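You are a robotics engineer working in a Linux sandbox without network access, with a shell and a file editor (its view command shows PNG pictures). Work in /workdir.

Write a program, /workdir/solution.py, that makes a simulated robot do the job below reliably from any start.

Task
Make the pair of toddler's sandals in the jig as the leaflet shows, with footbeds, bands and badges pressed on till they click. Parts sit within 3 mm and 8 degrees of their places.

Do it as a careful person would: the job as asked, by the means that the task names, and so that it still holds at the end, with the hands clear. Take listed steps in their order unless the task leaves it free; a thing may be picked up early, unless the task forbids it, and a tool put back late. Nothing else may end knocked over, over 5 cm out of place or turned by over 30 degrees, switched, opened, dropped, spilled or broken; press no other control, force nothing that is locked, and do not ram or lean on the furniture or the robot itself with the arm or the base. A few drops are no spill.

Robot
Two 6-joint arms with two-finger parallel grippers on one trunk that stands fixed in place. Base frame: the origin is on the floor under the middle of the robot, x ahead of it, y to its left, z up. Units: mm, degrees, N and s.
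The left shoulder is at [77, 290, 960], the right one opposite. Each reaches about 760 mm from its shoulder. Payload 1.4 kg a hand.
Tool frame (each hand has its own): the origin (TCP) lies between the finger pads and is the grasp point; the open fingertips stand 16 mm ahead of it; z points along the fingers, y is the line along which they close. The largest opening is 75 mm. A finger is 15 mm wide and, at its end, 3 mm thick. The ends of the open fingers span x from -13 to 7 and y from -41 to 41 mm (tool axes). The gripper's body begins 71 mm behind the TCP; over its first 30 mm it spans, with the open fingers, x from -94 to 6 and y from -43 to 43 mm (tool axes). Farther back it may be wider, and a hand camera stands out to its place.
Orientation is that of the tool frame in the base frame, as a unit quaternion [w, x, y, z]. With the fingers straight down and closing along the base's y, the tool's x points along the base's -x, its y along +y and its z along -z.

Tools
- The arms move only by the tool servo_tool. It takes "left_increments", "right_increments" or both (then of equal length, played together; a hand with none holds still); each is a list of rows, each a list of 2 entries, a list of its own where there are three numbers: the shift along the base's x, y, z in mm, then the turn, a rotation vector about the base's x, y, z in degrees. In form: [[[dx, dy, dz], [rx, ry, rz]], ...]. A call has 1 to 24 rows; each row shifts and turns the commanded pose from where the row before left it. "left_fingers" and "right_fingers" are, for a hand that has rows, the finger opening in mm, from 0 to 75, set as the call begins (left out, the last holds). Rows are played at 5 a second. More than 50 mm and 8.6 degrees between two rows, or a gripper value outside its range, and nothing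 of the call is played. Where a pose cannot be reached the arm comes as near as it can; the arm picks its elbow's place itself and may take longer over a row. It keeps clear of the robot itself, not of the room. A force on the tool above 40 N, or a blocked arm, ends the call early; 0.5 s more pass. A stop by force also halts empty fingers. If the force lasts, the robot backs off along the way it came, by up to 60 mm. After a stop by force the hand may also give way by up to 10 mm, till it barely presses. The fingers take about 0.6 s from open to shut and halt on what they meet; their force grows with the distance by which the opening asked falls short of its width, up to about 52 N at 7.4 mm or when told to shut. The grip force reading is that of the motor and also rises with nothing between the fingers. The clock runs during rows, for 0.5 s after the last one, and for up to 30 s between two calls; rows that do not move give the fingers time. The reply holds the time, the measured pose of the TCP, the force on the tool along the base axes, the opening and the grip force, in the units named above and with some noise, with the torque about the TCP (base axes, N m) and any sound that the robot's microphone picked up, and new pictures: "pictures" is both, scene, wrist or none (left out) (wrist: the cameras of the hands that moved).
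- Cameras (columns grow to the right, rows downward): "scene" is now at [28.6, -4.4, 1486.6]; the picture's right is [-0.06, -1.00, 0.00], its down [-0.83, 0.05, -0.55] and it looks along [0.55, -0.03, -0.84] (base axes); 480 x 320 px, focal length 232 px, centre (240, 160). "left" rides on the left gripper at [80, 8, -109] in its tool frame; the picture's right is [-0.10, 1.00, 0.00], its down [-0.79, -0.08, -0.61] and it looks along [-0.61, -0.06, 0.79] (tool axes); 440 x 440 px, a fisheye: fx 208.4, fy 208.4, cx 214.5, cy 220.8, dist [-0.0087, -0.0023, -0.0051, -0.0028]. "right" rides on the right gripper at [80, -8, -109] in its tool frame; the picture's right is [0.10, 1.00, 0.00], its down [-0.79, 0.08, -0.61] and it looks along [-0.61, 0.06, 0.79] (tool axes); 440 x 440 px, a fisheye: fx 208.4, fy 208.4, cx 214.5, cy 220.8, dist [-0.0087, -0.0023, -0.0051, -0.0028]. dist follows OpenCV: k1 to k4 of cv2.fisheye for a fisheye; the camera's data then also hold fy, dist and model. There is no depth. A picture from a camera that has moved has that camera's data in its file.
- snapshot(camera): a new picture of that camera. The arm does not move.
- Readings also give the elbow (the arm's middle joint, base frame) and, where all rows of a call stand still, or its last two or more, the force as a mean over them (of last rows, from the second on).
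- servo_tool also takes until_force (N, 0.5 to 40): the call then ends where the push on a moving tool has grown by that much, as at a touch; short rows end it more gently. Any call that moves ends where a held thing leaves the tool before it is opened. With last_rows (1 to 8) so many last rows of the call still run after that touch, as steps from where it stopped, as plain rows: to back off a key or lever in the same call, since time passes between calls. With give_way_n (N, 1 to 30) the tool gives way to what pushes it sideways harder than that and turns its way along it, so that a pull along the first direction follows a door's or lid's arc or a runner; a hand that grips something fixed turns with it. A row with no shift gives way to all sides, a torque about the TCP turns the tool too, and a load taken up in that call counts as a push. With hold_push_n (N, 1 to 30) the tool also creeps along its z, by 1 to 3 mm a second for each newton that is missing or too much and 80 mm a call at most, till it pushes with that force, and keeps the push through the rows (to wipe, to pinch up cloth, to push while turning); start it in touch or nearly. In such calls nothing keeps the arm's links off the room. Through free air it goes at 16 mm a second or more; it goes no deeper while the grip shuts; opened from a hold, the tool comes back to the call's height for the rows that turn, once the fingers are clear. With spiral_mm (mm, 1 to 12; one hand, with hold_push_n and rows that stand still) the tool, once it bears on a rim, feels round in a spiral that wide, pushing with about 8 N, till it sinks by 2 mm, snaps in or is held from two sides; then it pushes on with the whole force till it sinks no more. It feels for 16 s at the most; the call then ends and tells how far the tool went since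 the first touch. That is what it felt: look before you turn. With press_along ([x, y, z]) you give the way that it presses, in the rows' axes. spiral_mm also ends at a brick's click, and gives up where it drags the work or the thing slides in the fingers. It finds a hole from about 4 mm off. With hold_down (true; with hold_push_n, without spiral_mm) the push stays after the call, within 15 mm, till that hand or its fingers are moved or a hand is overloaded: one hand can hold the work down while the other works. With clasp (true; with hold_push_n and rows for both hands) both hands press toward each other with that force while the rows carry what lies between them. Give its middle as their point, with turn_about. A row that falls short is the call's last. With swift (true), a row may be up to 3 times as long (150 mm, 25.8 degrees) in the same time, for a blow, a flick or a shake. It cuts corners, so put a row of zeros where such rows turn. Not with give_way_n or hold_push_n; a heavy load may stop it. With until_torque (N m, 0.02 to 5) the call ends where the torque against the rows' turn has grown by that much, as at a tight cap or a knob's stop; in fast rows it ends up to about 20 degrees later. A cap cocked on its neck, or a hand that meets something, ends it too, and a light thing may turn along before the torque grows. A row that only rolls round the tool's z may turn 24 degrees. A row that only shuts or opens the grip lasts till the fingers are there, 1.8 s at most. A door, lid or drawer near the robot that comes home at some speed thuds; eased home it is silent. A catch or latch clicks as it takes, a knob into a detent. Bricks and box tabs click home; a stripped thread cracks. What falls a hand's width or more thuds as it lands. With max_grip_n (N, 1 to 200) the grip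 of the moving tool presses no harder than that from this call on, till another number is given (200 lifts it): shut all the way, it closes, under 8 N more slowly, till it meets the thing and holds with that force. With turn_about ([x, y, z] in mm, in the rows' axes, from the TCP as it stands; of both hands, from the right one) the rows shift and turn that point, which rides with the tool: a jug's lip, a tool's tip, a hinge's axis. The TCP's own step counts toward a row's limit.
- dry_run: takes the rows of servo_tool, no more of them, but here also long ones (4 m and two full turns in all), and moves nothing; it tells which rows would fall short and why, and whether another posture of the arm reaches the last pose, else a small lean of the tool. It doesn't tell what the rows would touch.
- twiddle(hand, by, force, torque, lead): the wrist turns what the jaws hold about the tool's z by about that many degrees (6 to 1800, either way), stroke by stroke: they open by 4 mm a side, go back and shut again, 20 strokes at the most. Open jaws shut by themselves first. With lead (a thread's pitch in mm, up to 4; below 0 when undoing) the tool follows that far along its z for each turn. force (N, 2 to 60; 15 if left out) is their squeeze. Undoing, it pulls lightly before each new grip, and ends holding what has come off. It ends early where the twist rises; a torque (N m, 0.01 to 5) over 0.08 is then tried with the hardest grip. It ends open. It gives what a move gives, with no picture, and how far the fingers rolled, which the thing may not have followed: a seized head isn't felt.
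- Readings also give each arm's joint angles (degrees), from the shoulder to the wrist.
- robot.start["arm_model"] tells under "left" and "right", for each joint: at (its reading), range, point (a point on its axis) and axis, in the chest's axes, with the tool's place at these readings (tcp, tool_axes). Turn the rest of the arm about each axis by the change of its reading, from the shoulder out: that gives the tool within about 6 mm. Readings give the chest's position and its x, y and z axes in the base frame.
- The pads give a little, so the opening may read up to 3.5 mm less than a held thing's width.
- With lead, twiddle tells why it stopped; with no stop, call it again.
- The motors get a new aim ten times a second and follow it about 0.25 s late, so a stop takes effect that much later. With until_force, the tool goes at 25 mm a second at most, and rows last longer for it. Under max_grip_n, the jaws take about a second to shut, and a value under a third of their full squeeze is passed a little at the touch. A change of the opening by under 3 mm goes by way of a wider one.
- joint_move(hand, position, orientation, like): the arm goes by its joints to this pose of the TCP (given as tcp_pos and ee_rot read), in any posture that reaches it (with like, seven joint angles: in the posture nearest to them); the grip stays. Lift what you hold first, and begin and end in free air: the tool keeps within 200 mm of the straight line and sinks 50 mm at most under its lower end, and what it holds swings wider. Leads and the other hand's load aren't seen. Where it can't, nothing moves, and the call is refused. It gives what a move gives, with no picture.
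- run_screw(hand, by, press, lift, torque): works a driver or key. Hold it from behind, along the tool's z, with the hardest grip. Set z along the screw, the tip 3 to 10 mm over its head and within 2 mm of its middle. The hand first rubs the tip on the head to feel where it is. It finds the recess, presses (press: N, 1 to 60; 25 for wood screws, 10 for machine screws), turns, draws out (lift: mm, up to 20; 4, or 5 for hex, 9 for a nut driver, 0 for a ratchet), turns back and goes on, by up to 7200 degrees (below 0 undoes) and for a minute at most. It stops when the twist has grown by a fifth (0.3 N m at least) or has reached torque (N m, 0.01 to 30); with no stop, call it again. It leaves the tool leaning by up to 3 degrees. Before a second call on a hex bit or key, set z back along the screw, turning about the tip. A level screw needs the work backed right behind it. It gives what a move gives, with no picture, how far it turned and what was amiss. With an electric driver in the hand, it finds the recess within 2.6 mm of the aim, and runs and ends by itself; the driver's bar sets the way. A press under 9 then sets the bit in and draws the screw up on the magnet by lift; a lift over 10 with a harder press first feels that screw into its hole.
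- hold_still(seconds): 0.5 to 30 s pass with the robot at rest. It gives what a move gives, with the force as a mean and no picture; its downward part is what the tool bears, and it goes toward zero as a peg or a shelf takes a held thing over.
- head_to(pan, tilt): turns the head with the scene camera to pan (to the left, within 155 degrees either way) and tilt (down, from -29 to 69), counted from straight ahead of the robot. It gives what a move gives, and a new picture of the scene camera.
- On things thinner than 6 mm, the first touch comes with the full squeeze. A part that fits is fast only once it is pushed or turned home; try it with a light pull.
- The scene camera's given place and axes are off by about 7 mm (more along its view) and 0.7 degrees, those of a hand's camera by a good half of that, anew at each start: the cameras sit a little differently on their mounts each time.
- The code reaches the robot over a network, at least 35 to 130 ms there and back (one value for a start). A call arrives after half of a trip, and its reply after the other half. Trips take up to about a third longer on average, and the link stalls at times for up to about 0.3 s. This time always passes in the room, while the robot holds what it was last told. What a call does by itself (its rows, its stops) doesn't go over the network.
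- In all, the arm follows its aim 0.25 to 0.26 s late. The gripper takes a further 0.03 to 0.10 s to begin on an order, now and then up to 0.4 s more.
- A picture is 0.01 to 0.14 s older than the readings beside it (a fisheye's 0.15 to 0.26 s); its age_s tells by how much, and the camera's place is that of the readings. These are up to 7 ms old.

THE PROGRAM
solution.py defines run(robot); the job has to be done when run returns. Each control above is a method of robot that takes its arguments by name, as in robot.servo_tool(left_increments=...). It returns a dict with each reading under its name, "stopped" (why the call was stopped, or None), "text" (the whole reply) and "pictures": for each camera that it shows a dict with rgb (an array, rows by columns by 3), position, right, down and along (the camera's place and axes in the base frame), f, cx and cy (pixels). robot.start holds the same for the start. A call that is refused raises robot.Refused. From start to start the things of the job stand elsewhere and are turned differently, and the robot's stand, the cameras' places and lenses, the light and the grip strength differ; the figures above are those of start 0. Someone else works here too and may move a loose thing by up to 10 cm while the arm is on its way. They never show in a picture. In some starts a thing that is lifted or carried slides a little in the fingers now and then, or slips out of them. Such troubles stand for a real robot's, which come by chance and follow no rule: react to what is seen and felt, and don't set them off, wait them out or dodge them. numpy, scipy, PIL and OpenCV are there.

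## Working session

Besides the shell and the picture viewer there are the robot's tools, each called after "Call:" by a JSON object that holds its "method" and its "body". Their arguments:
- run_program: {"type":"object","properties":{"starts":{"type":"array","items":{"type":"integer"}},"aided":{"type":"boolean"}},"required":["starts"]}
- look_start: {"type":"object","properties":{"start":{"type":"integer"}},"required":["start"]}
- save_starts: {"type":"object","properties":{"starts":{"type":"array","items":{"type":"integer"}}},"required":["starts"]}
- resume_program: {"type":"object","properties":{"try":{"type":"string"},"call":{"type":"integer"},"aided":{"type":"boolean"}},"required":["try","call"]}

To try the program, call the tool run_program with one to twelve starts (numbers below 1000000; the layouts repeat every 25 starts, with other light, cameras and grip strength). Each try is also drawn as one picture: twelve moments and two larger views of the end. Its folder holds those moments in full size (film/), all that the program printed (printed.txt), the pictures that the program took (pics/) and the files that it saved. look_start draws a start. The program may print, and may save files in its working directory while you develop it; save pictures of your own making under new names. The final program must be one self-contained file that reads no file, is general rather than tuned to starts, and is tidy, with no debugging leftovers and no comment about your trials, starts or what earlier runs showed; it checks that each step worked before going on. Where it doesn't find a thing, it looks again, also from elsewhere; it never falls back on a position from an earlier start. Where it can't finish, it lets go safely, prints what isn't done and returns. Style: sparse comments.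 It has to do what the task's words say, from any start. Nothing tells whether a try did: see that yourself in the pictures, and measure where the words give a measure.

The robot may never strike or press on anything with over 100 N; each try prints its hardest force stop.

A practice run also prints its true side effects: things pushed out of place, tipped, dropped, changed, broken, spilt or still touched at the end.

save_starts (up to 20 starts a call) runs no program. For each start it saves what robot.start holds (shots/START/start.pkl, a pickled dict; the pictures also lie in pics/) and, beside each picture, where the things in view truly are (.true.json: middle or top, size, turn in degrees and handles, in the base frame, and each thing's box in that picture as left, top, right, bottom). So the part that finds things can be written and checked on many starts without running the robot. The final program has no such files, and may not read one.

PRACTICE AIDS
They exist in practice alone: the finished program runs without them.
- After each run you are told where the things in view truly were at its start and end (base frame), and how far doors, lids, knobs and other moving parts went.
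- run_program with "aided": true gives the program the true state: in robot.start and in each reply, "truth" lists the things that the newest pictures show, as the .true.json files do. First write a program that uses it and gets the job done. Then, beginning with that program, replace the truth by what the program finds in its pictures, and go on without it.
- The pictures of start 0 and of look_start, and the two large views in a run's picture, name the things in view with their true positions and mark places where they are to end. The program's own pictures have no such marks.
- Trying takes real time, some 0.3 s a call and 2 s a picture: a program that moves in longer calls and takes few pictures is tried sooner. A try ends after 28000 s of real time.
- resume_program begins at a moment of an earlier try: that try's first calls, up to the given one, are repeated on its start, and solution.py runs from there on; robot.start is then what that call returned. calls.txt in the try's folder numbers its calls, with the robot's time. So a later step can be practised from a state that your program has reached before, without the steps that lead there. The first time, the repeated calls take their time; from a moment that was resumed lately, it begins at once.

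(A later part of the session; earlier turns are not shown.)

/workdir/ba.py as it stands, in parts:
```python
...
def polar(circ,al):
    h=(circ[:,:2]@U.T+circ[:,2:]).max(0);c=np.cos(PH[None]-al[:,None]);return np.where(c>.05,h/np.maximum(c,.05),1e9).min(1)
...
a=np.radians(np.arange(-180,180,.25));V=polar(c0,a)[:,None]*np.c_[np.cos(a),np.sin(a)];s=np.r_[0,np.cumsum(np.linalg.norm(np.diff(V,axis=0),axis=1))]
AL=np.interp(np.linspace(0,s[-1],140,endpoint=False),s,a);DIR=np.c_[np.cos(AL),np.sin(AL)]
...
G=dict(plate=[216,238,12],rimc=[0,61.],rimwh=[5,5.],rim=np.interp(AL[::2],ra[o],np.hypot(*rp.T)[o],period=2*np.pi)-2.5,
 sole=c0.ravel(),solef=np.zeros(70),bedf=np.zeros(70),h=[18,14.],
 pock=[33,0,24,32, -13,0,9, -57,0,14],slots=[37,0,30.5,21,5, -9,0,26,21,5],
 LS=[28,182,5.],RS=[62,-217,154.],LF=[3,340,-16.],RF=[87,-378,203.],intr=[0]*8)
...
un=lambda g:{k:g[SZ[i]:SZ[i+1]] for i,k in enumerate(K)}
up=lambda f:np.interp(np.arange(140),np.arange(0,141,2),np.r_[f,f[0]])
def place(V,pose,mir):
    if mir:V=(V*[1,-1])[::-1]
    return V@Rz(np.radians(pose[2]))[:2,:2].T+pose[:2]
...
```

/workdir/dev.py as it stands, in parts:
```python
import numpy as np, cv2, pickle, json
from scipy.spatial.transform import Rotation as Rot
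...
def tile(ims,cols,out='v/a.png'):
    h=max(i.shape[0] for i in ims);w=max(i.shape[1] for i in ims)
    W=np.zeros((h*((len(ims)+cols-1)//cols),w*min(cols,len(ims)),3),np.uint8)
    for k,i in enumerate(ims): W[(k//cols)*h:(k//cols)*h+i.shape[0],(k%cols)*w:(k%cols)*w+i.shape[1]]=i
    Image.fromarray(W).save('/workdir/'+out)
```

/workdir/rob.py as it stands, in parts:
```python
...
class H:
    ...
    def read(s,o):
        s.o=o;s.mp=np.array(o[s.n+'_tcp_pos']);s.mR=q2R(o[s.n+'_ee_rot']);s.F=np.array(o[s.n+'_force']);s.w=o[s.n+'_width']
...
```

View /workdir/v/a.png

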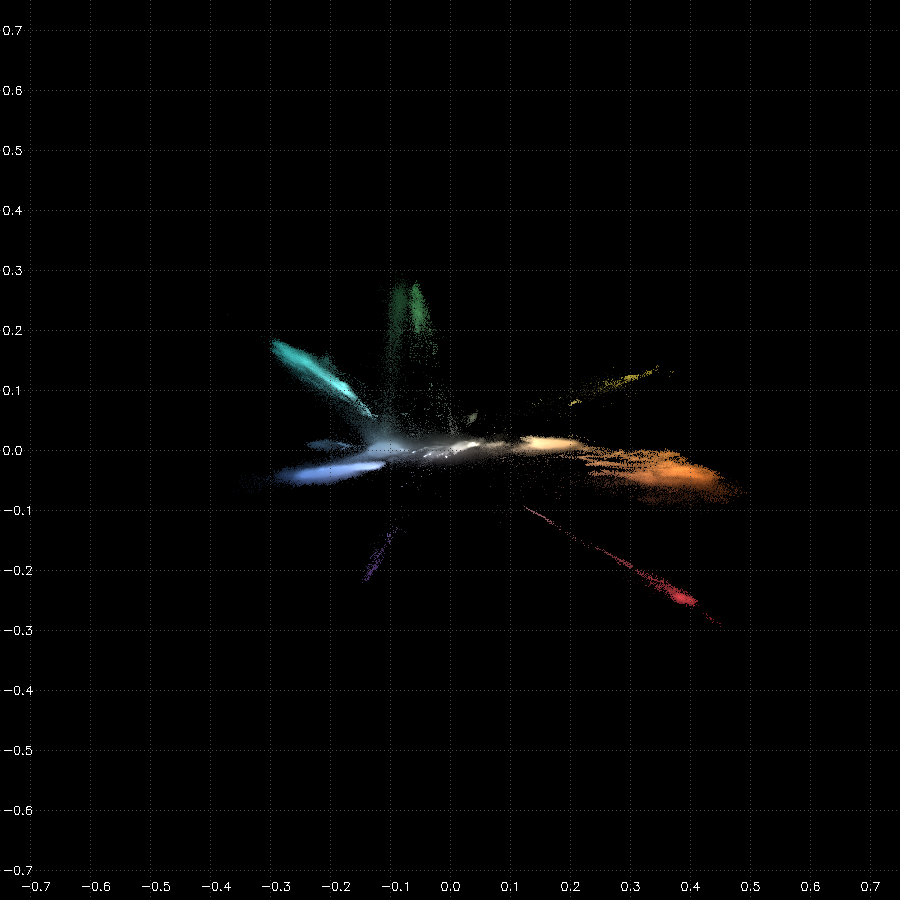

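```bash
cd /workdir && cat > t6.py <<'E'
from ba import *
g,PO=pickle.load(open('ba.pkl','rb'));G=un(g)
for k in ('plate','rimc','rimwh','sole','h','pock','slots','solef','bedf'):print(k,G[k])
I=up(G['rim'])[:,None]*DIR+[0,G['rimc'][1]]
circ=G['sole'].reshape(-1,3)
def sd(P):
    h=(circ[:,:2]@U.T+circ[:,2:]).max(0);return (P@U.T-h).max(1)
f=lambda x:sd((I-x[:2])@Rz(np.radians(x[3]))[:2,:2])-x[2]
x=least_squares(f,[6,61,2,0]).x;print(x,f(x)[::2])
im=np.full((900,500,3),255,np.uint8)
S=(polar(circ,AL)+up(G['solef']))[:,None]*DIR+x[:2]
for V,c in ((I,(255,0,0)),(S,(0,0,255))):
    cv2.polylines(im,[np.int32(np.c_[250-(V[:,1]-61)*4.5,450-V[:,0]*4.5]*8)],True,c,1,cv2.LINE_AA,3)
L2=[o for o in pickle.load(open('runs/006_start2/log.pkl','rb')) if o['tag']=='p' and o.get('pictures')]
def crop(i,x,y,r):
    o=L2[i];a=o['pictures'][o['hand']]['rgb'][::-1,::-1];return cv2.resize(np.ascontiguousarray(a[max(0,y-r):y+r,max(0,x-r):x+r]),(450,450),interpolation=cv2.INTER_CUBIC)
tile([im,np.vstack([crop(9,235,275,80),crop(8,85,250,50)]),np.vstack([crop(16,130,262,65),crop(15,250,315,70)]),np.vstack([crop(30,270,310,75),crop(15,350,165,60)])],4)
E
python3 t6.py
```

```text
plate [215.   238.    10.65]
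rimc [ 0.   61.36]
rimwh [6.23 6.3 ]
sole [-64.45   0.47  27.84  27.68   0.72  38.44  27.72 -13.26  24.99  54.14 -10.33  24.94]
h [16.83 12.9 ]
pock [ 29.45   0.47  23.36  31.17 -16.08   0.38   8.55 -61.49   0.33  13.65]
slots [ 27.62   0.4   30.69  20.76   4.78 -15.98   0.49  26.26  20.7    4.8 ]
solef [ 0.01  0.02  0.01  0.01  0.01  0.01  0.02  0.02  0.02 -0.   -0.02 -0.03 -0.03 -0.04 -0.04 -0.03 -0.01  0.01  0.01  0.02  0.03  0.03 -0.02 -0.01 -0.01 -0.01 -0.    0.
  0.03 -0.   -0.02  0.01  0.02  0.02 -0.    0.    0.01  0.    0.    0.01  0.05  0.01  0.01 -0.01 -0.01 -0.02 -0.04 -0.01 -0.01  0.05  0.06  0.03  0.02 -0.01 -0.04 -0.06
 -0.05 -0.06 -0.05 -0.03 -0.01  0.01  0.04  0.05  0.02  0.01  0.02  0.   -0.01  0.01]
bedf [-0.02 -0.01 -0.    0.01 -0.   -0.01 -0.01  0.   -0.   -0.   -0.   -0.   -0.   -0.   -0.   -0.    0.    0.    0.01  0.    0.    0.01  0.01  0.02  0.01 -0.   -0.   -0.
  0.    0.01 -0.01 -0.03 -0.02 -0.03  0.    0.01 -0.01 -0.02 -0.   -0.    0.01  0.01  0.    0.   -0.   -0.    0.02  0.02  0.    0.02  0.01 -0.01 -0.01 -0.01 -0.01 -0.02
  0.01  0.01 -0.01 -0.01 -0.01 -0.   -0.    0.   -0.    0.    0.    0.01 -0.01 -0.04]
[ 7.25 61.21  1.71  0.09] [-0.9  -1.49 -0.92 -1.5  -1.04 -1.43 -0.93 -1.36 -0.88 -0.49 -0.04  0.37  0.79  1.25  1.7   2.18  2.76  3.17  2.47  1.75  1.06  0.39 -0.27 -0.81 -0.42  0.37 -0.04 -0.56
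 -1.01 -0.81 -1.08 -0.72 -0.69 -0.77 -0.69 -0.83 -0.74 -0.99 -0.51  0.    0.6   0.16 -0.31 -1.11 -0.81 -0.92 -1.26 -0.7  -0.3   0.35  1.07  1.78  2.52  3.18  2.65  2.13
  1.66  1.19  0.71  0.35 -0.03 -0.48 -0.89 -1.36 -0.93 -1.33 -0.75 -1.29 -0.84 -1.42]
```

View /workdir/v/a.png

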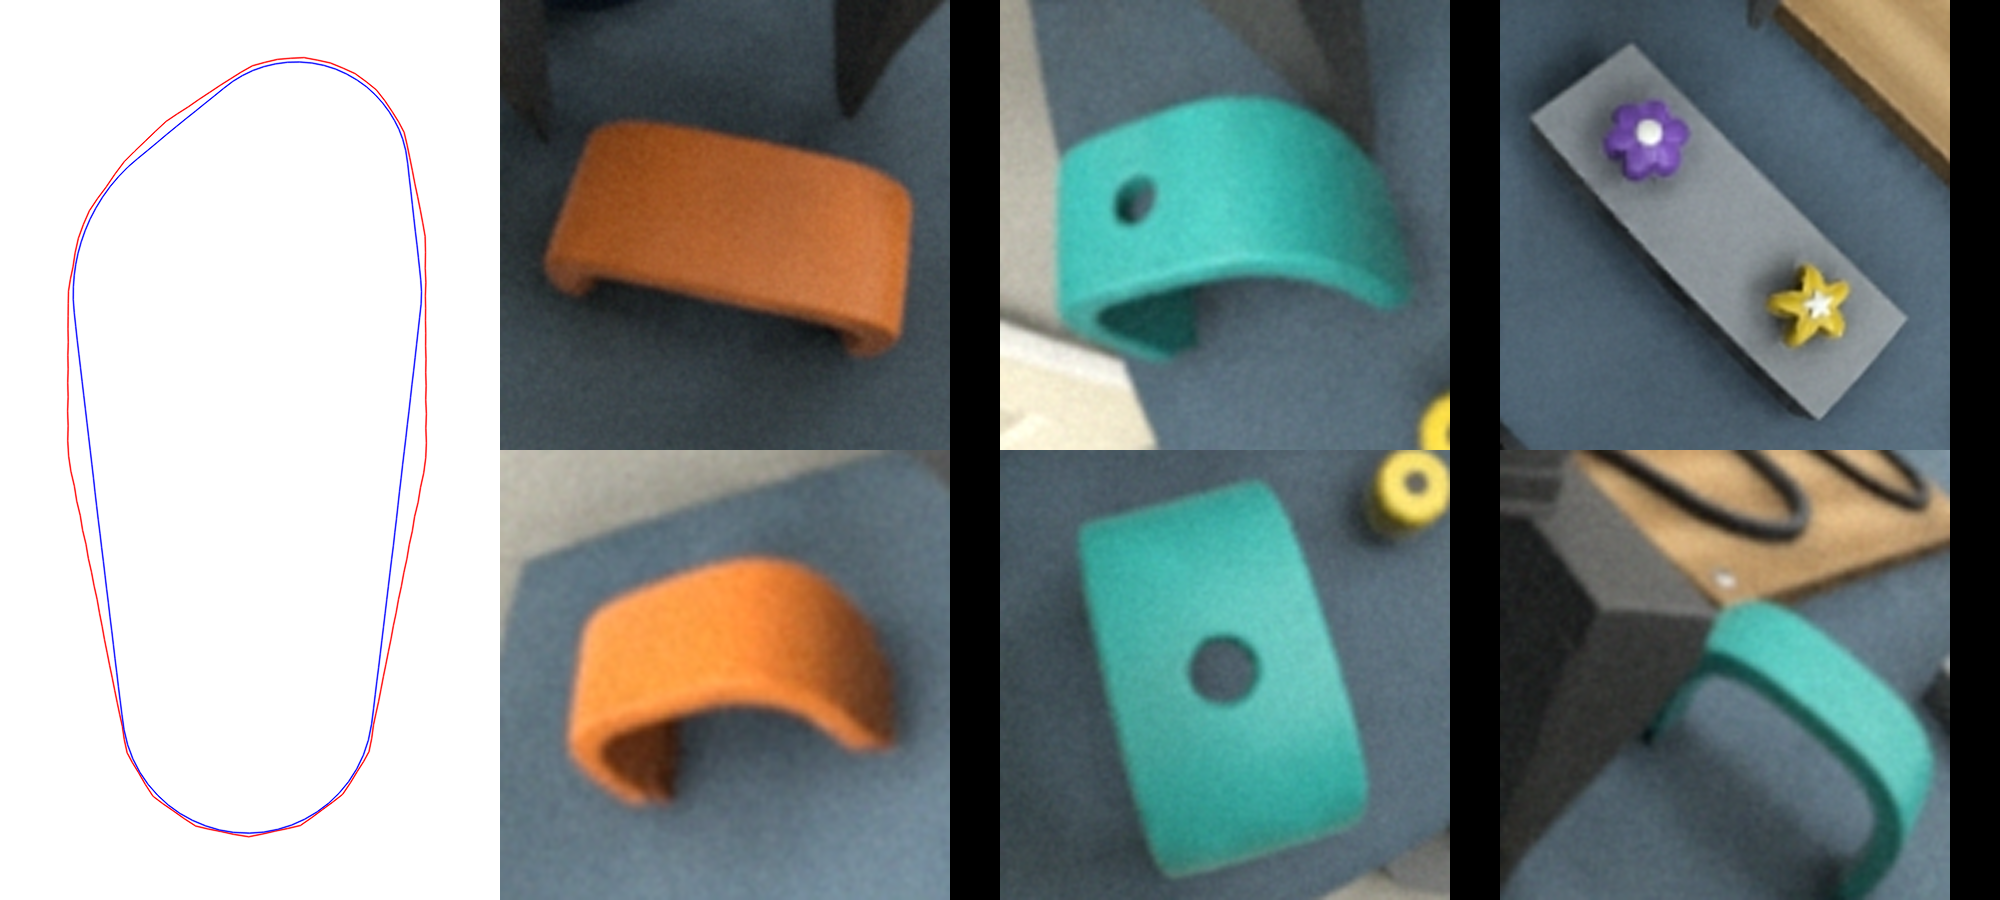

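```bash
cd /workdir
python3 - <<'E'
from ba import *
g,PO=pickle.load(open('ba.pkl','rb'));G=un(g)
I=(G['rim'][:,None]*DIR[::2]+[0,G['rimc'][1]]-[7.25,61.66])*1.008
print(I.round(1).tolist())
I=(up(G['rim'])[:,None]*DIR+[0,G['rimc'][1]]-[7.25,61.66])*1.008
print(cv2.approxPolyDP(I.astype(np.float32),.25,True)[:,0].round(1).tolist())
E
sed -n 1,12p runs/007_start2/calls.txt | cut -c1-400; python3 - <<'E'
import pickle
L=pickle.load(open('/workdir/runs/007_start2/log.pkl','rb'))
for o in L:
    if o['tag'] in('touch','hp10'):print(o['text'],o['stopped'],'\n')
print({k:v for k,v in L[-1]['pictures']['left'].items() if k!='rgb'})
E
```

```text
[[-93.8, -0.3], [-92.6, -6.2], [-91.3, -11.8], [-87.7, -16.8], [-84.3, -21.3], [-79.2, -24.6], [-74.8, -27.2], [-68.8, -28.2], [-63.5, -29.4], [-58.0, -30.4], [-52.4, -31.6], [-46.6, -32.7], [-40.7, -33.8], [-34.6, -35.0], [-28.4, -36.2], [-22.1, -37.5], [-15.6, -38.8], [-9.0, -39.9], [-2.3, -40.0], [4.0, -39.9], [10.2, -39.9], [16.1, -39.9], [21.8, -39.9], [27.3, -39.9], [33.5, -39.8], [40.6, -39.8], [46.6, -38.7], [52.4, -37.5], [58.3, -36.4], [63.9, -35.1], [68.6, -32.4], [73.5, -28.9], [77.1, -24.1], [79.5, -18.6], [80.7, -12.7], [80.3, -6.7], [78.9, -1.1], [76.0, 3.8], [72.9, 8.5], [69.7, 13.3], [66.4, 18.2], [61.9, 22.9], [57.4, 27.6], [51.7, 31.6], [46.4, 35.4], [40.2, 37.9], [33.8, 39.1], [28.4, 40.1], [22.8, 40.2], [16.9, 40.2], [10.9, 40.2], [4.7, 40.2], [-1.8, 40.2], [-8.6, 40.1], [-15.3, 38.8], [-21.9, 37.5], [-28.3, 36.2], [-34.6, 34.9], [-40.7, 33.7], [-46.7, 32.6], [-52.6, 31.4], [-58.3, 30.3], [-63.8, 29.2], [-69.1, 28.0], [-75.0, 27.0], [-79.5, 24.4], [-84.8, 21.2], [-88.0, 16.6], [-91.4, 11.6], [-92.7, 5.9]]
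[[-93.80000305175781, -0.30000001192092896], [-91.30000305175781, -11.800000190734863], [-84.30000305175781, -21.299999237060547], [-74.80000305175781, -27.200000762939453], [-9.0, -39.900001525878906], [40.599998474121094, -39.79999923706055], [63.900001525878906, -35.099998474121094], [71.0, -30.799999237060547], [73.5, -28.899999618530273], [77.0999984741211, -24.100000381469727], [79.5, -18.600000381469727], [80.69999694824219, -12.699999809265137], [80.30000305175781, -6.699999809265137], [78.9000015258789, -1.100000023841858], [77.4000015258789, 1.399999976158142], [66.4000015258789, 18.200000762939453], [57.400001525878906, 27.600000381469727], [46.400001525878906, 35.400001525878906], [40.20000076293945, 37.900001525878906], [28.399999618530273, 40.099998474121094], [-8.600000381469727, 40.099998474121094], [-75.0, 27.0], [-84.80000305175781, 21.200000762939453], [-91.4000015258789, 11.600000381469727]]
1 4.0 s servo_tool
2 6.0 s servo_tool
3 6.8 s servo_tool
4 7.6 s servo_tool
5 8.5 s servo_tool
6 9.3 s servo_tool
7 10.1 s servo_tool
8 10.9 s servo_tool
9 11.7 s servo_tool
10 12.6 s servo_tool
11 13.4 s servo_tool
12 14.2 s servo_tool
time_s: 43.7
left_tcp_pos: [429.7, 50.3, 773.6]
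left_ee_rot: [0.127, 0.004, 0.992, 0.0]
left_force: [0.2, 0.1, 1.6]
left_torque: [-0.01, -0.01, 0.01]
left_width: 0.0
left_gripper_force: 35.5
left_joint angles: [34.0, 46.4, 0.0, 86.8, 34.5, 98.1, 32.7]
left_elbow: [234.9, 182.1, 1142.0]
right_tcp_pos: [225.3, -419.8, 961.4]
right_ee_rot: [-0.004, 0.002, 1.0, -0.003]
right_force: [0.2, 0.1, -0.6]
right_torque: [-0.02, 0.0, 0.01]
right_width: 75.0
right_gripper_force: 0.0
right_joint angles: [-29.5, -6.3, 0.0, 114.9, 71.7, 90.5, -29.3]
right_elbow: [52.2, -295.9, 1221.9]
left joints allow a turn about the tool's z of: [160.0, -80.0]
chest position: [-0.0, 0.1, 960.0]
chest axes: [[1.0, 0.0, 0.0], [0.0, 1.0, 0.0], [0.0, 0.0, 1.0]]
head pan, tilt: [2.1, 62.8]
stopped in row 4 (left hand): the force on the tool changed by as much as was asked; the commanded pose now lies on the row's line, as far along as the tool got stopped in row 4 (left hand): the force on the tool changed by as much as was asked; the commanded pose now lies on the row's line, as far along as the tool got 

time_s: 62.6
left_tcp_pos: [431.1, 50.5, 771.6]
left_ee_rot: [0.125, 0.001, 0.992, 0.002]
left_force: [-4.6, 1.6, 12.2]
left_mean force: [-3.43, 1.85, 6.72]
left_torque: [0.09, 0.05, 0.01]
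left_width: 0.0
left_gripper_force: 35.8
left_joint angles: [33.9, 47.2, 0.0, 85.9, 35.1, 98.2, 33.0]
left_elbow: [237.0, 180.9, 1139.1]
right_tcp_pos: [225.3, -419.8, 961.4]
right_ee_rot: [-0.004, 0.002, 1.0, -0.003]
right_force: [0.4, -0.3, 0.2]
right_mean force: [0.18, -0.38, 0.08]
right_torque: [-0.04, 0.03, -0.01]
right_width: 75.0
right_gripper_force: 0.1
right_joint angles: [-29.5, -6.3, 0.0, 114.9, 71.7, 90.5, -29.3]
right_elbow: [52.2, -295.9, 1221.9]
left joints allow a turn about the tool's z of: [150.0, -80.0]
chest position: [-0.2, 0.1, 960.0]
chest axes: [[1.0, 0.0, 0.0002], [0.0, 1.0, 0.0], [-0.0002, 0.0, 1.0]]
head pan, tilt: [2.1, 62.8] None 

{'position': array([351.4,  59. , 958.6]), 'right': array([0.0642, 0.9951, 0.0745]), 'down': array([ 0.0435, -0.0774,  0.996 ]), 'along': array([ 0.997 , -0.0607, -0.0483]), 'f': 208.4, 'cx': 214.5, 'cy': 220.8, 'fy': 208.4, 'dist': array([-0.0087, -0.0023, -0.0051, -0.0028]), 'model': 'fisheye', 'age_s': 0.204}
```

```bash
mkdir -p /workdir/src && cd /workdir/src && cat > a_geom.py <<'E'
"""Assemble a pair of toddler's sandals in the jig.

The world frame is fixed to the jig. One Kalman filter holds the errors of both
arms and the poses of all parts; it is fed with model edges found in the hand
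cameras' pictures. Lengths are in mm, angles in degrees, poses are 4x4 matrices.
"""
import itertools

import cv2
import numpy as np

TABLE = 740.0
EYE = np.eye(4)
UP = np.array([0.0, 0.0, 1.0])


class Trouble(Exception):
    """A step did not work; the caller may try again."""


# ---------------------------------------------------------------- geometry

def pose(shift=(0, 0, 0), turn=(0, 0, 0)):
    T = np.eye(4)
    T[:3, :3] = cv2.Rodrigues(np.radians(np.array(turn, float)))[0]
    T[:3, 3] = shift
    return T


def at(x, y, z, yaw=0.0):
    return pose((x, y, z), (0, 0, yaw))


def from_axes(x, y, z, origin=(0, 0, 0)):
    u, _, v = np.linalg.svd(np.array([x, y, z], float).T)
    T = pose(origin)
    T[:3, :3] = u @ v
    return T


def inv(T):
    M = np.eye(4)
    M[:3, :3] = T[:3, :3].T
    M[:3, 3] = -T[:3, 3] @ T[:3, :3]
    return M


def put(T, points):
    return np.asarray(points) @ T[:3, :3].T + T[:3, 3]


def nudge(T, step):
    """Shift by step[:3] and turn about the own origin by step[3:], in the parent's axes."""
    M = pose(turn=step[3:]) @ T
    M[:3, 3] = T[:3, 3] + step[:3]
    return M


def lifted(T, height):
    return at(0, 0, height) @ T


def gap(A, B):
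    """The nudge that takes A to B."""
    turn = Rotation.from_matrix(B[:3, :3] @ A[:3, :3].T).as_rotvec()
    return np.r_[B[:3, 3] - A[:3, 3], np.degrees(turn)]


def size(v):
    return np.sqrt(np.sum(np.square(v), axis=-1))


def unit(v):
    return v / (size(v)[..., None] + 1e-12)


def dot(a, b):
    return np.sum(a * b, axis=-1)


def ramp(x, low, high):
    return np.clip((x - low) / (high - low), 0, 1)


def wrap(angle, period=360):
    return (angle + period / 2) % period - period / 2


def heading(T):
    return np.degrees(np.arctan2(T[1, 0], T[0, 0]))


def hand_pose(point, yaw, lean, roll=0.0):
    """Fingers down, camera behind; lean tips the fingers forward about their closing axis."""
    return at(*point, yaw) @ pose(turn=(0, -lean, 0)) @ pose(turn=(roll, 0, 0)) @ pose(turn=(0, 180, 0))


# ---------------------------------------------------------------- kinematics

JOINT_RANGE = np.array([[-148, 173], [-88, 118], [2, 175], [-88, 88], [2, 178], [-118, 118]])
LINK_MASS = np.array([1.4, 1.0, 0.45, 0.4, 0.8])
FLIP = pose(turn=(0, 180, 0))


def chain(q, side):
    """Frames of the six joints and of the tool; side is 1 (left) or -1 (right)."""
    links = (((60, 300 * side, 960), (0, 0, -side * q[0])), ((20, 0, 0), (0, q[1], 0)),
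             ((0, 0, 264), (0, q[2] - 90, 0)), ((245, 0, 60), (0, q[3] - 90, 0)),
             ((0, 0, -74), (side * (q[4] - 90), 0, 0)), ((0, 0, 0), (0, 0, side * q[5])),
             ((-44, 0, -166.3), (0, 180, 0)))
    return list(itertools.accumulate((pose(*link) for link in links), np.matmul))


def joints_for(T, side):
    """Joint angles for a tool pose, and the distance from shoulder to wrist (516 at most)."""
    w = put(T, (-44, 0, -166.3)) - (60, 300 * side, 960)
    azimuth = np.arctan2(w[1], w[0])
    M = at(0, 0, 0, -np.degrees(azimuth)) @ T @ FLIP
    tilt, pitch = np.arcsin(np.clip(-M[1, 2], -1, 1)), np.arctan2(M[0, 2], M[2, 2])
    out, up = np.hypot(w[0], w[1]) - 20 + 74 * np.sin(pitch), w[2] + 74 * np.cos(pitch)
    span, fore = np.hypot(out, up), np.hypot(245, 60)
    bend = np.arccos(np.clip((span ** 2 - 264 ** 2 - fore ** 2) / (2 * 264 * fore), -1, 1))
    q2 = np.arctan2(out, up) - np.arctan2(fore * np.sin(bend), 264 + fore * np.cos(bend))
    q3 = bend + np.arctan2(60, 245)
    q = [-side * azimuth, q2, q3, pitch - q2 - q3 + np.pi, side * tilt + np.pi / 2,
         side * np.arctan2(M[1, 0], M[1, 1])]
    return np.degrees(q), span


def joint_axes(frames, side):
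    return np.array([sign * T[:3, k] for T, k, sign in zip(frames, (2, 1, 1, 1, 0, 2), (-side, 1, 1, 1, side, side))])


def weight_torques(q, side):
    frames = chain(q, side)
    p, axes = np.array([T[:3, 3] for T in frames]), joint_axes(frames, side)
    centres = np.vstack([(p[1:4] + p[2:5]) / 2, p[4], put(frames[6], (-40, 0, -100))])
    return np.array([0.0] + [-0.00981 * LINK_MASS[j - 1:] @ np.cross(axes[j], centres[j - 1:] - p[j])[:, 2]
                             for j in range(1, 6)])


E
sed -i 's/^import numpy as np$/import numpy as np\nfrom scipy.spatial.transform import Rotation/' a_geom.py
cat > b_models.py <<'E'
# ---------------------------------------------------------------- shapes

CONTOUR, CREASE, MARK = range(3)


def circle(x, y, radius, count=28):
    a = np.arange(count) * 2 * np.pi / count
    return np.c_[x + radius * np.cos(a), y + radius * np.sin(a)]


def box(x, y, length, width):
    return np.array([[-1, -1], [1, -1], [1, 1], [-1, 1]]) * (length / 2, width / 2) + (x, y)


def mirrored(outline, side):
    return outline if side > 0 else (outline * (1, -1))[::-1]


def outward(outline):
    along = unit(np.roll(outline, -1, axis=0) - outline)
    return np.c_[along[:, 1], -along[:, 0]]


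def widened(outline, by):
    after = outward(outline)
    before = np.roll(after, 1, axis=0)
    return outline + by * (before + after) / (1 + dot(before, after))[:, None]


def spread(a, b, step):
    count = max(1, round(size(b - a) / step))
    return a + (b - a) * (np.arange(count)[:, None] + 0.5) / count


def edge_samples(a, b, face, other_face, role, step):
    """Rows of point, direction, the normals of the two faces that meet there, role and length."""
    points = spread(a, b, step)
    rest = np.r_[unit(b - a), face, other_face, role, size(b - a) / len(points)]
    return np.c_[points, np.tile(rest, (len(points), 1))]


def ring_samples(outline, z, face, role, step):
    corners = np.c_[outline, np.full(len(outline), z)]
    return [edge_samples(a, b, face, np.r_[n, 0], role, step)
            for a, b, n in zip(corners, np.roll(corners, -1, axis=0), outward(outline))]


class Prism:
    """Counter-clockwise outlines (holes clockwise) drawn out from low to high along a frame's z."""
    GRID = 4

    def __init__(self, outlines, low, high, frame=EYE):
        self.outlines, self.frame = [np.array(o, float) for o in outlines], frame
        flat = np.vstack(self.outlines)
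        self.low, self.high = np.r_[flat.min(axis=0), low], np.r_[flat.max(axis=0), high]
        self.corners = put(frame, [(*p, z) for p in flat for z in (low, high)])
        self.grid = np.zeros(np.int32((self.high - self.low)[1::-1] * self.GRID + 2), np.uint8)
        cv2.fillPoly(self.grid, [np.int32((o - self.low[:2]) * self.GRID * 16) for o in self.outlines], 1, shift=4)

    def samples(self, step, top_only=False):
        rows = []
        for outline in self.outlines:
            rows += ring_samples(outline, self.high[2], UP, CREASE if top_only else CONTOUR, step)
            if not top_only:
                rows += ring_samples(outline, self.low[2], -UP, CONTOUR, step)
                normals = np.c_[outward(outline), np.zeros(len(outline))]
                rows += [edge_samples(np.r_[p, self.low[2]], np.r_[p, self.high[2]], a, b, CONTOUR, step)
                         for p, a, b in zip(outline, np.roll(normals, 1, axis=0), normals)]
        rows = np.vstack(rows)
        rows[:, :12] = (rows[:, :12].reshape(-1, 4, 3) @ self.frame[:3, :3].T).reshape(-1, 12)
        rows[:, :3] += self.frame[:3, 3]
        return rows

    def blocks(self, T, eye, rays, limit):
        """Which of the stretches eye + rays * (0..limit) pass through the prism of a thing at T."""
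        M = inv(T @ self.frame)
        start, rays = put(M, eye), rays @ M[:3, :3].T + 1e-9
        a, b = (self.low - start) / rays, (self.high - start) / rays
        enter = np.maximum(np.minimum(a, b).max(axis=1), 0)
        leave = np.minimum(np.maximum(a, b).min(axis=1), limit)
        hit = enter < leave
        t = np.linspace(enter[hit], leave[hit], 20)[..., None]
        cell = np.int32((start[:2] + t * rays[hit, :2] - self.low[:2]) * self.GRID + 0.5)
        hit[hit] = self.grid[cell[..., 1], cell[..., 0]].any(axis=0)
        return hit


class Shape:
    """A solid made of prisms. Its origin is at its bottom, and its x points to the toes once assembled."""

    def __init__(self, colour, prisms, period=360, step=1.5, marks=(), top_only=False):
        self.colour, self.prisms, self.period = colour, prisms, period
        self.corners = np.vstack([p.corners for p in prisms])
        low, high = self.corners.min(axis=0), self.corners.max(axis=0)
        self.middle, self.height = (low + high) / 2, high[2]
        self.radius = size(self.corners - self.middle).max()
        rows = [p.samples(step, top_only) for p in prisms]
        for mark in marks:
            rows += ring_samples(mark[::-1], self.height, UP, MARK, 1.5)
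        self.samples = np.vstack(rows)

    def blocks(self, T, eye, rays, limit=np.inf):
        return np.any([p.blocks(T, eye, rays, limit) for p in self.prisms], axis=0)


PLATE_HEIGHT, RIM_HEIGHT, SOLE_HEIGHT, BED_HEIGHT, TAB = 10.8, 6.3, 17.0, 13.0, 10.0
SEAT_X, SEAT_Y = 7.3, 62.1
MODULE_X, SQUEAKER_X, CUSHION_X, LOW_X, HIGH_X = 29.8, -16.1, -62.0, 27.9, -16.1
FOOT = cv2.convexHull(np.float32(np.vstack(
    [circle(-65, 0, 28.05, 48), circle(27.9, 0.2, 38.8, 60), circle(54.6, -10.85, 25.15, 44)])))[:, 0].astype(float)
RIM = np.array([(-93.9, 0), (-91.3, -11.8), (-84.5, -21.3), (-74.8, -27.2), (-9, -39.95), (40.6, -39.85),
                (63.9, -35.1), (73.3, -29.2), (78.8, -21), (80.8, -11.5), (79.2, -1.3), (66.4, 18.2), (57.4, 27.6),
                (46.4, 35.4), (40.2, 37.9), (28.4, 40.1), (-8.6, 40.1), (-74.8, 27.1), (-84.5, 21.2), (-91.3, 11.7)])
POCKETS = [box(MODULE_X, 0, 23.5, 31.4), circle(SQUEAKER_X, 0, 8.65), circle(CUSHION_X, 0, 13.7)]
SLOTS = [box(x, side * y, 21, 4.8) for x, y in ((LOW_X, 30.95), (HIGH_X, 26.5)) for side in (1, -1)]
ACROSS = from_axes((0, 1, 0), (0, 0, 1), (1, 0, 0))
LENGTHWISE = from_axes((0, 0, 1), (1, 0, 0), (0, 1, 0))


def foot_shape(colour, height, marks, side):
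    return Shape(colour, [Prism([mirrored(FOOT, side)], 0, height)], step=3, marks=marks, top_only=True)


def band_shape(colour, span, height):
    def arch(half, top, rise=25, power=2.8):
        a = np.linspace(0, np.pi, 21)
        return np.c_[half * np.sign(np.cos(a)) * np.abs(np.cos(a)) ** (2 / power),
                     top - rise + rise * np.abs(np.sin(a)) ** (2 / power)]
    outer, inner = span / 2, span / 2 - 6
    profile = np.vstack([(outer, TAB), arch(outer, height), (-outer, TAB),
                         (-inner, TAB), arch(inner, height - 5, 20)[::-1], (inner, TAB)])
    tabs = [Prism([box(0, side * (outer - 3.5), 19.6, 3.4)], 0, TAB) for side in (1, -1)]
    return Shape(colour, [Prism([profile], -14, 14, ACROSS)] + tabs, period=180)


def badge_shape(colour, lobes, outer, inner):
    a = np.arange(2 * lobes) * np.pi / lobes
    outline = np.c_[np.cos(a), np.sin(a)] * np.tile((outer, inner), lobes)[:, None]
    return Shape(colour, [Prism([outline], 8, 13), Prism([circle(0, 0, 4.5, 16)], 0, 8)], step=1)


def rim_shape(side):
    return Shape('dark', [Prism([mirrored(widened(RIM, 6.25), side), mirrored(RIM, side)[::-1]], 0, RIM_HEIGHT)], step=3)


def gripper_shape(width):
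    back = np.array([(0, 17), (2.5, 16), (7, -2), (9.5, -20), (19, -38), (27, -48), (27, -60), (0, -60)])[::-1]
    blade = [(17, -6.5), (0, -20.5), (-27, -45), (-60, -80), (-60, 7), (17, 7)][::-1]
    prisms = [Prism([box(-40, 0, 108, 130)], -200, -48)]
    for side in (1, -1):
        prisms.append(Prism([mirrored((back + (width / 2, 0))[:, ::-1], side)[::-1, ::-1]], 2, 7.5, ACROSS))
        prisms.append(Prism([blade], side * (width / 2 + 1.5) - 1, side * (width / 2 + 1.5) + 1, LENGTHWISE))
    return prisms


# The outline of a finger as its camera sees it, from the pad's far edge round the tip to its back.
FINGER = np.array([(-43.9, 1.98, -27), (-19.7, 0.37, 0), (-5.85, 0.41, 16.43), (4.38, 0.4, 16.27),
                   (6.55, 2.33, 15.31), (4.4, 6.74, -2), (7.34, 9.17, -20), (5.78, 18.71, -38)])
MOUNT = {1: from_axes((-0.0974, 0.9952, 0.0002), (-0.7871, -0.0769, -0.6121), (-0.6091, -0.0598, 0.7908),
                      (80.11, 7.82, -108.79)),
         -1: from_axes((0.097, 0.9953, 0.0001), (-0.7871, 0.0768, -0.612), (-0.6092, 0.0593, 0.7908),
                       (80.07, -7.85, -110.04))}


E
cat > c_vision.py <<'E'
# ---------------------------------------------------------------- pictures

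# hue, its half width, least and greatest saturation
COLOURS = {'teal': (150, 13, 0.13, 1), 'green': (106, 22, 0.1, 1), 'blue': (197, 12.5, 0.1, 1),
           'purple': (238, 24, 0.09, 1), 'red': (-36, 16, 0.14, 1), 'orange': (-8, 10, 0.25, 1),
           'yellow': (23, 11, 0.15, 1), 'wood': (3, 14, 0.06, 0.42), 'table': (178, 22, 0.03, 0.22)}


def sample(image, pixels):
    grid = np.float32(pixels).reshape(-1, pixels.shape[-2], 2)
    values = cv2.remap(image, grid[..., 0], grid[..., 1], cv2.INTER_LINEAR)
    return values.reshape(pixels.shape[:-1] + image.shape[2:])


class View:
    """A picture with its lens, balanced on the grey gripper body if it shows one."""

    def __init__(self, picture):
        self.focal = np.array([picture['f'], picture.get('fy', picture['f'])])
        self.centre = np.array([picture['cx'], picture['cy']])
        self.dist = picture.get('dist')
        self.image = cv2.GaussianBlur(np.float32(picture['rgb']), (0, 0), 0.6)
        self.T = from_axes(picture['right'], picture['down'], picture['along'], picture['position'])
        if self.dist is not None:
            grey = self.image[375:425, 190:250].mean(axis=(0, 1))
            self.image *= grey.mean() / grey
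        r, g, b = cv2.GaussianBlur(self.image, (0, 0), 0.6).transpose(2, 0, 1)
        warm, green = (r - b) / (r + g + b + 15), (2 * g - r - b) / (r + g + b + 15) / 1.73
        self.hue, self.saturation = np.degrees(np.arctan2(green, warm)), np.hypot(warm, green)
        self.light = self.image[..., 1]
        self.maps = {}
        table = self.light[self.like('table') > 0.9]
        self.level = np.percentile(table, 65) if len(table) > 2000 else 105.0

    def like(self, colour):
        """How much each pixel looks like a colour, from 0 to 1."""
        if colour not in self.maps:
            if colour == 'white':
                like = ramp(self.image.min(axis=2) / self.level, 1.0, 1.35) * ramp(self.saturation, 0.1, 0.06)
            elif colour == 'dark':
                like = ramp(self.image.max(axis=2) / self.level, 1.15, 0.85) * ramp(self.saturation, 0.11, 0.05)
            else:
                hue, width, low, high = COLOURS[colour]
                like = (ramp(np.abs(wrap(self.hue - hue)), width + 3, width - 3) * ramp(self.light, 8, 20)
                        * ramp(self.saturation, 0.75 * low, 1.25 * low) * ramp(self.saturation, 1.1 * high, 0.9 * high))
            self.maps[colour] = np.float32(like)
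        return self.maps[colour]

    def stretch(self, angle):
        return 1 + angle ** 2 * np.polyval(self.dist[::-1], np.minimum(angle, 1.4) ** 2)

    def project(self, points):
        X = put(inv(self.T), points)
        off = size(X[..., :2]) + 1e-9
        angle = np.arctan2(off, X[..., 2])
        return X[..., :2] * (angle * self.stretch(angle) / off)[..., None] * self.focal + self.centre

    def rays(self, pixels):
        m = (np.asarray(pixels, float) - self.centre) / self.focal
        if self.dist is None:
            return unit(np.concatenate([m, np.ones_like(m[..., :1])], axis=-1)) @ self.T[:3, :3].T
        angle = size(m)
        for _ in range(5):
            angle = size(m) / self.stretch(angle)
        X = np.concatenate([unit(m) * np.sin(angle)[..., None], np.cos(angle)[..., None]], axis=-1)
        return X @ self.T[:3, :3].T

    def on_level(self, pixels, z):
        rays = self.rays(pixels)
        return self.T[:3, 3] + rays * ((z - self.T[2, 3]) / np.minimum(rays[..., 2], -1e-3))[..., None]

    def shows(self, pixels, margin=8):
        return (size(pixels - self.centre) < 226 - margin) & np.all((pixels > margin) & (pixels < 439 - margin), axis=-1)

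    def normals(self, points, directions, outward_hint):
        pixels = self.project(points)
        along = unit(self.project(points + 0.05 * directions) - pixels)
        normals = np.c_[-along[:, 1], along[:, 0]]
        return pixels, normals * np.sign(dot(normals, self.project(points + 0.05 * outward_hint) - pixels))[:, None]

    def seek_edges(self, pixels, normals, reach, colour, by_shade):
        """Along each normal, the nearest clear step from the colour to another (or from light to dark)."""
        t = np.arange(-reach - 3, reach + 3.01, 0.5)
        line = pixels[:, None] + normals[:, None] * t[:, None]
        side = np.c_[-normals[:, 1], normals[:, 0]][:, None]
        rgb = sum(sample(self.image, line + k * side) for k in (-1, 0, 1)) / 3
        like = sum(sample(self.like(colour), line + k * side) for k in (-1, 0, 1)) / 3
        step = size(rgb[:, 8:-4] - rgb[:, 4:-8])
        inner, outer = rgb[:, 2:-10, 1], rgb[:, 10:-2, 1]
        shade = ramp((inner - outer) / (inner + 5), 0, 0.16) * like[:, 1:-11]
        fits = np.where(by_shade[:, None], shade, like[:, 1:-11] - like[:, 11:-1])
        peak = np.zeros(step.shape, bool)
        peak[:, 1:-1] = (step[:, 1:-1] >= step[:, :-2]) & (step[:, 1:-1] > step[:, 2:])
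        score = np.where(peak & (fits > 0.3), fits * np.sqrt(step) * np.exp(-0.5 * (t[6:-6] / reach) ** 2), 0)
        rows, best = np.arange(len(pixels)), np.clip(score.argmax(axis=1), 1, step.shape[1] - 2)
        a, b, c = (step[rows, best + k] for k in (-1, 0, 1))
        return t[6:-6][best] + 0.25 * (a - c) / np.minimum(a - 2 * b + c, -1e-6), score[rows, best] > 0


def hidden(eye, rays, limit, solids):
    mask = np.zeros(len(rays), bool)
    for solid, T in solids:
        mask |= solid.blocks(T, eye, rays, limit)
    return mask


def visible_edges(view, shape, T, solids):
    """Edge samples of a shape at T that the view shows clear of the other solids."""
    eye, rows = put(inv(T), view.T[:3, 3]), shape.samples
    rays = rows[:, :3] - eye
    top, wall = dot(rows[:, 6:9], rays) < 0, dot(rows[:, 9:12], rays) < 0
    wall_pixels = -dot(rows[:, 9:12], rays) * shape.height * view.focal[0] / dot(rays, rays)
    inner = top & ((rows[:, 12] == MARK) | ((rows[:, 12] == CREASE) & (wall_pixels > 4)))
    keep = inner | ((top != wall) & (rows[:, 12] != MARK))
    rows, rays, inner = rows[keep], rays[keep], inner[keep]
    out = unit(np.cross(rows[:, 3:6], rays))
    out *= np.sign(dot(out, rows[:, 9:12] + rows[:, 6:9] * ~inner[:, None]))[:, None]
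    R, eye = T[:3, :3].T, view.T[:3, 3]
    points, rays, out, directions = put(T, rows[:, :3]), rays @ R, out @ R, rows[:, 3:6] @ R
    pixel = size(rays) / view.focal[0]
    aside = out * pixel[:, None]
    keep = view.shows(view.project(points)) & (size(rays) < np.where(rows[:, 12] == MARK, 230, 520))
    keep &= inner | ~(shape.blocks(T, eye, rays + 1.2 * aside) | shape.blocks(T, eye, rays + 3 * aside))
    for k in (-3, 3):
        keep[keep] = ~hidden(eye, (rays + k * aside)[keep], 0.97, solids)
    length = rows[:, 13] * size(np.cross(directions, unit(rays))) / pixel
    weight = np.minimum(length / 2.5, 1) * np.where(rows[:, 12] == MARK, 0.3, 1)
    return rows[keep, :3], rows[keep, 3:6], out[keep] @ R.T, inner[keep], weight[keep]


def finger_edges(width):
    rows = []
    for a, b in zip(FINGER, FINGER[1:]):
        for side in (1, -1):
            ends = (np.array([a, b]) + (0, width / 2, 0)) * (1, side, 1)
            middle = np.array([0, side * (width / 2 + 5), -22])
            rows += [np.r_[p, unit(ends[1] - ends[0]), unit(p - middle)] for p in spread(*ends, 2.5)]
    rows = np.array(rows)
    return rows[:, :3], rows[:, 3:6], rows[:, 6:], np.zeros(len(rows), bool), np.ones(len(rows))


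def match_blob(view, blob, shape, attitude, floor, solids):
    """Best overlap of a colour blob with a shape that rests on a level, and the pose that gives it."""
    x, y, w, h = cv2.boundingRect(np.uint8(blob))
    pad, stride = max(w, h) // 4 + 4, max(1, max(w, h) // 26)
    grid = np.mgrid[x - pad:x + w + pad:stride, y - pad:y + h + pad:stride].reshape(2, -1).T
    grid, eye = grid[view.shows(grid, 2)], view.T[:3, 3]
    grid = grid[~hidden(eye, view.rays(grid), np.inf, solids)]
    rays, seen = view.rays(grid), blob[grid[:, 1], grid[:, 0]]
    if seen.sum() < 8:
        return 0.0, EYE
    base = pose(-put(attitude, shape.middle)) @ attitude
    level = floor - put(base, shape.corners)[:, 2].min()

    def centre(mask):
        return view.on_level(grid[mask].mean(axis=0), level)

    def overlap(p):
        mask = shape.blocks(at(p[0], p[1], level, p[2]) @ base, eye, rays)
        return (mask & seen).sum() / (mask | seen).sum(), mask

    found, goal = [], centre(seen)
    period = shape.period if attitude is EYE else 360
    for yaw in np.arange(0, max(period, 1), 15):
        p = np.r_[goal[:2], yaw]
        for _ in range(2):
            mask = overlap(p)[1]
            if mask.any():
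                p[:2] += (goal - centre(mask))[:2]
        found.append((overlap(p)[0], p))
    found.sort(key=lambda item: -item[0])
    results = []
    for score, p in found[:3]:
        for step in (4, 4, 4, 2, 2, 1, 1):
            for move in np.vstack([np.eye(3), -np.eye(3)]) * step * (shape.radius / 80 + 0.2,) * 1 * 1:
                move[2] = np.sign(move[2]) * step * bool(period)
                trial = overlap(p + move)[0]
                if trial > score:
                    score, p = trial, p + move
        results.append((score, at(p[0], p[1], level, p[2]) @ base))
    return max(results, key=lambda item: item[0])


# ---------------------------------------------------------------- estimation

class Belief:
    """Mean and covariance of all unknowns."""

    def __init__(self):
        self.x, self.P = np.zeros(0), np.zeros((0, 0))

    def add(self, sigma, mean=0.0):
        cells = np.arange(len(sigma)) + len(self.x)
        self.x, self.P = np.pad(self.x, (0, len(sigma))), np.pad(self.P, (0, len(sigma)))
        self.reset(cells, sigma, mean)
        return cells

    def reset(self, cells, sigma, mean=0.0):
        self.fade(cells, 0.0, sigma)
        self.x[cells] = mean

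    def fade(self, cells, keep, sigma):
        """Let the cells drift towards fresh noise of that size."""
        self.x[cells] *= keep
        self.P[cells] *= keep
        self.P[:, cells] *= keep
        self.loosen(cells, np.multiply(sigma, np.sqrt(1 - keep ** 2)))

    def loosen(self, cells, sigma):
        self.P[cells, cells] += np.square(sigma)

    def twists(self, function, cells):
        """Derivative of a pose by the cells, as twists (turn, shift) about the world's origin."""
        back, J = inv(function(self.x)), np.zeros((6, len(self.x)))
        for cell in cells:
            x = self.x.copy()
            x[cell] += 1e-4
            D = function(x) @ back
            J[:, cell] = np.r_[D[2, 1], D[0, 2], D[1, 0], D[:3, 3]] / 1e-4
        return J


class Part:
    """A thing with a pose in the world or, while held, in a hand."""

    def __init__(self, belief, name, shape, T=None):
        self.belief, self.name, self.shape, self.base = belief, name, shape, T
        self.cells = belief.add(np.zeros(6))
        self.holder = None
        self.done = False

    def locate(self, T, sigma, holder=None):
        self.base, self.holder = T, holder
        self.belief.reset(self.cells, sigma)

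    def local(self, x=None):
        return nudge(self.base, (self.belief.x if x is None else x)[self.cells])

    def pose(self, x=None):
        return self.holder.tool(x) @ self.local(x) if self.holder else self.local(x)

    def centre(self):
        return put(self.pose(), self.shape.middle)

    def twists(self):
        return self.belief.twists(self.pose, np.r_[self.cells, self.holder.cells] if self.holder else self.cells)


def edge_terms(view, colour, T, edges, reach):
    """Information about a thing's twist from its edges, and the share of them found in place."""
    points, directions, out, by_shade, weight = edges
    if len(points) < 4:
        return np.zeros((6, 6)), np.zeros(6), None
    points = put(T, points)
    pixels, normals = view.normals(points, directions @ T[:3, :3].T, out @ T[:3, :3].T)
    offset, found = view.seek_edges(pixels, normals, reach, colour, by_shade)
    slope = np.stack([dot(view.project(points + 0.01 * e) - pixels, normals) / 0.01 for e in np.eye(3)], axis=1)
    # The last two unknowns take up how much blur widens outlines and shaded edges.
    A = np.c_[np.cross(points, slope), slope, ~by_shade, by_shade]
    trust = weight * found / (1 + (offset / max(0.6, reach / 4)) ** 2) / (0.3 + 0.08 * reach) ** 2
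    trust /= (1 + (size(points - view.T[:3, 3]) / 260) ** 4) * (6 if colour == 'dark' and len(points) > 150 else 1)
    H, b = A.T @ (A * trust[:, None]), A.T @ (trust * offset)
    share = H[:6, 6:] @ np.linalg.inv(H[6:, 6:] + np.diag([30.0, 10.0]))
    agree = weight @ (found & (np.abs(offset) < 1.3)) / weight.sum() if weight.sum() > 5 else None
    return H[:6, :6] - share @ H[6:, :6], b[:6] - share @ b[6:], agree


E
python3 - <<'E'
import re
s=open('/workdir/src/c_vision.py').read()
s=s.replace("""            for move in np.vstack([np.eye(3), -np.eye(3)]) * step * (shape.radius / 80 + 0.2,) * 1 * 1:
                move[2] = np.sign(move[2]) * step * bool(period)
""","""            for move in np.vstack([moves, -moves]) * step:
""").replace("    results = []\n","    results, moves = [], np.diag([shape.radius / 80 + 0.2, shape.radius / 80 + 0.2, bool(period)])\n")
open('/workdir/src/c_vision.py','w').write(s)
E
```

```text
(no output)
```

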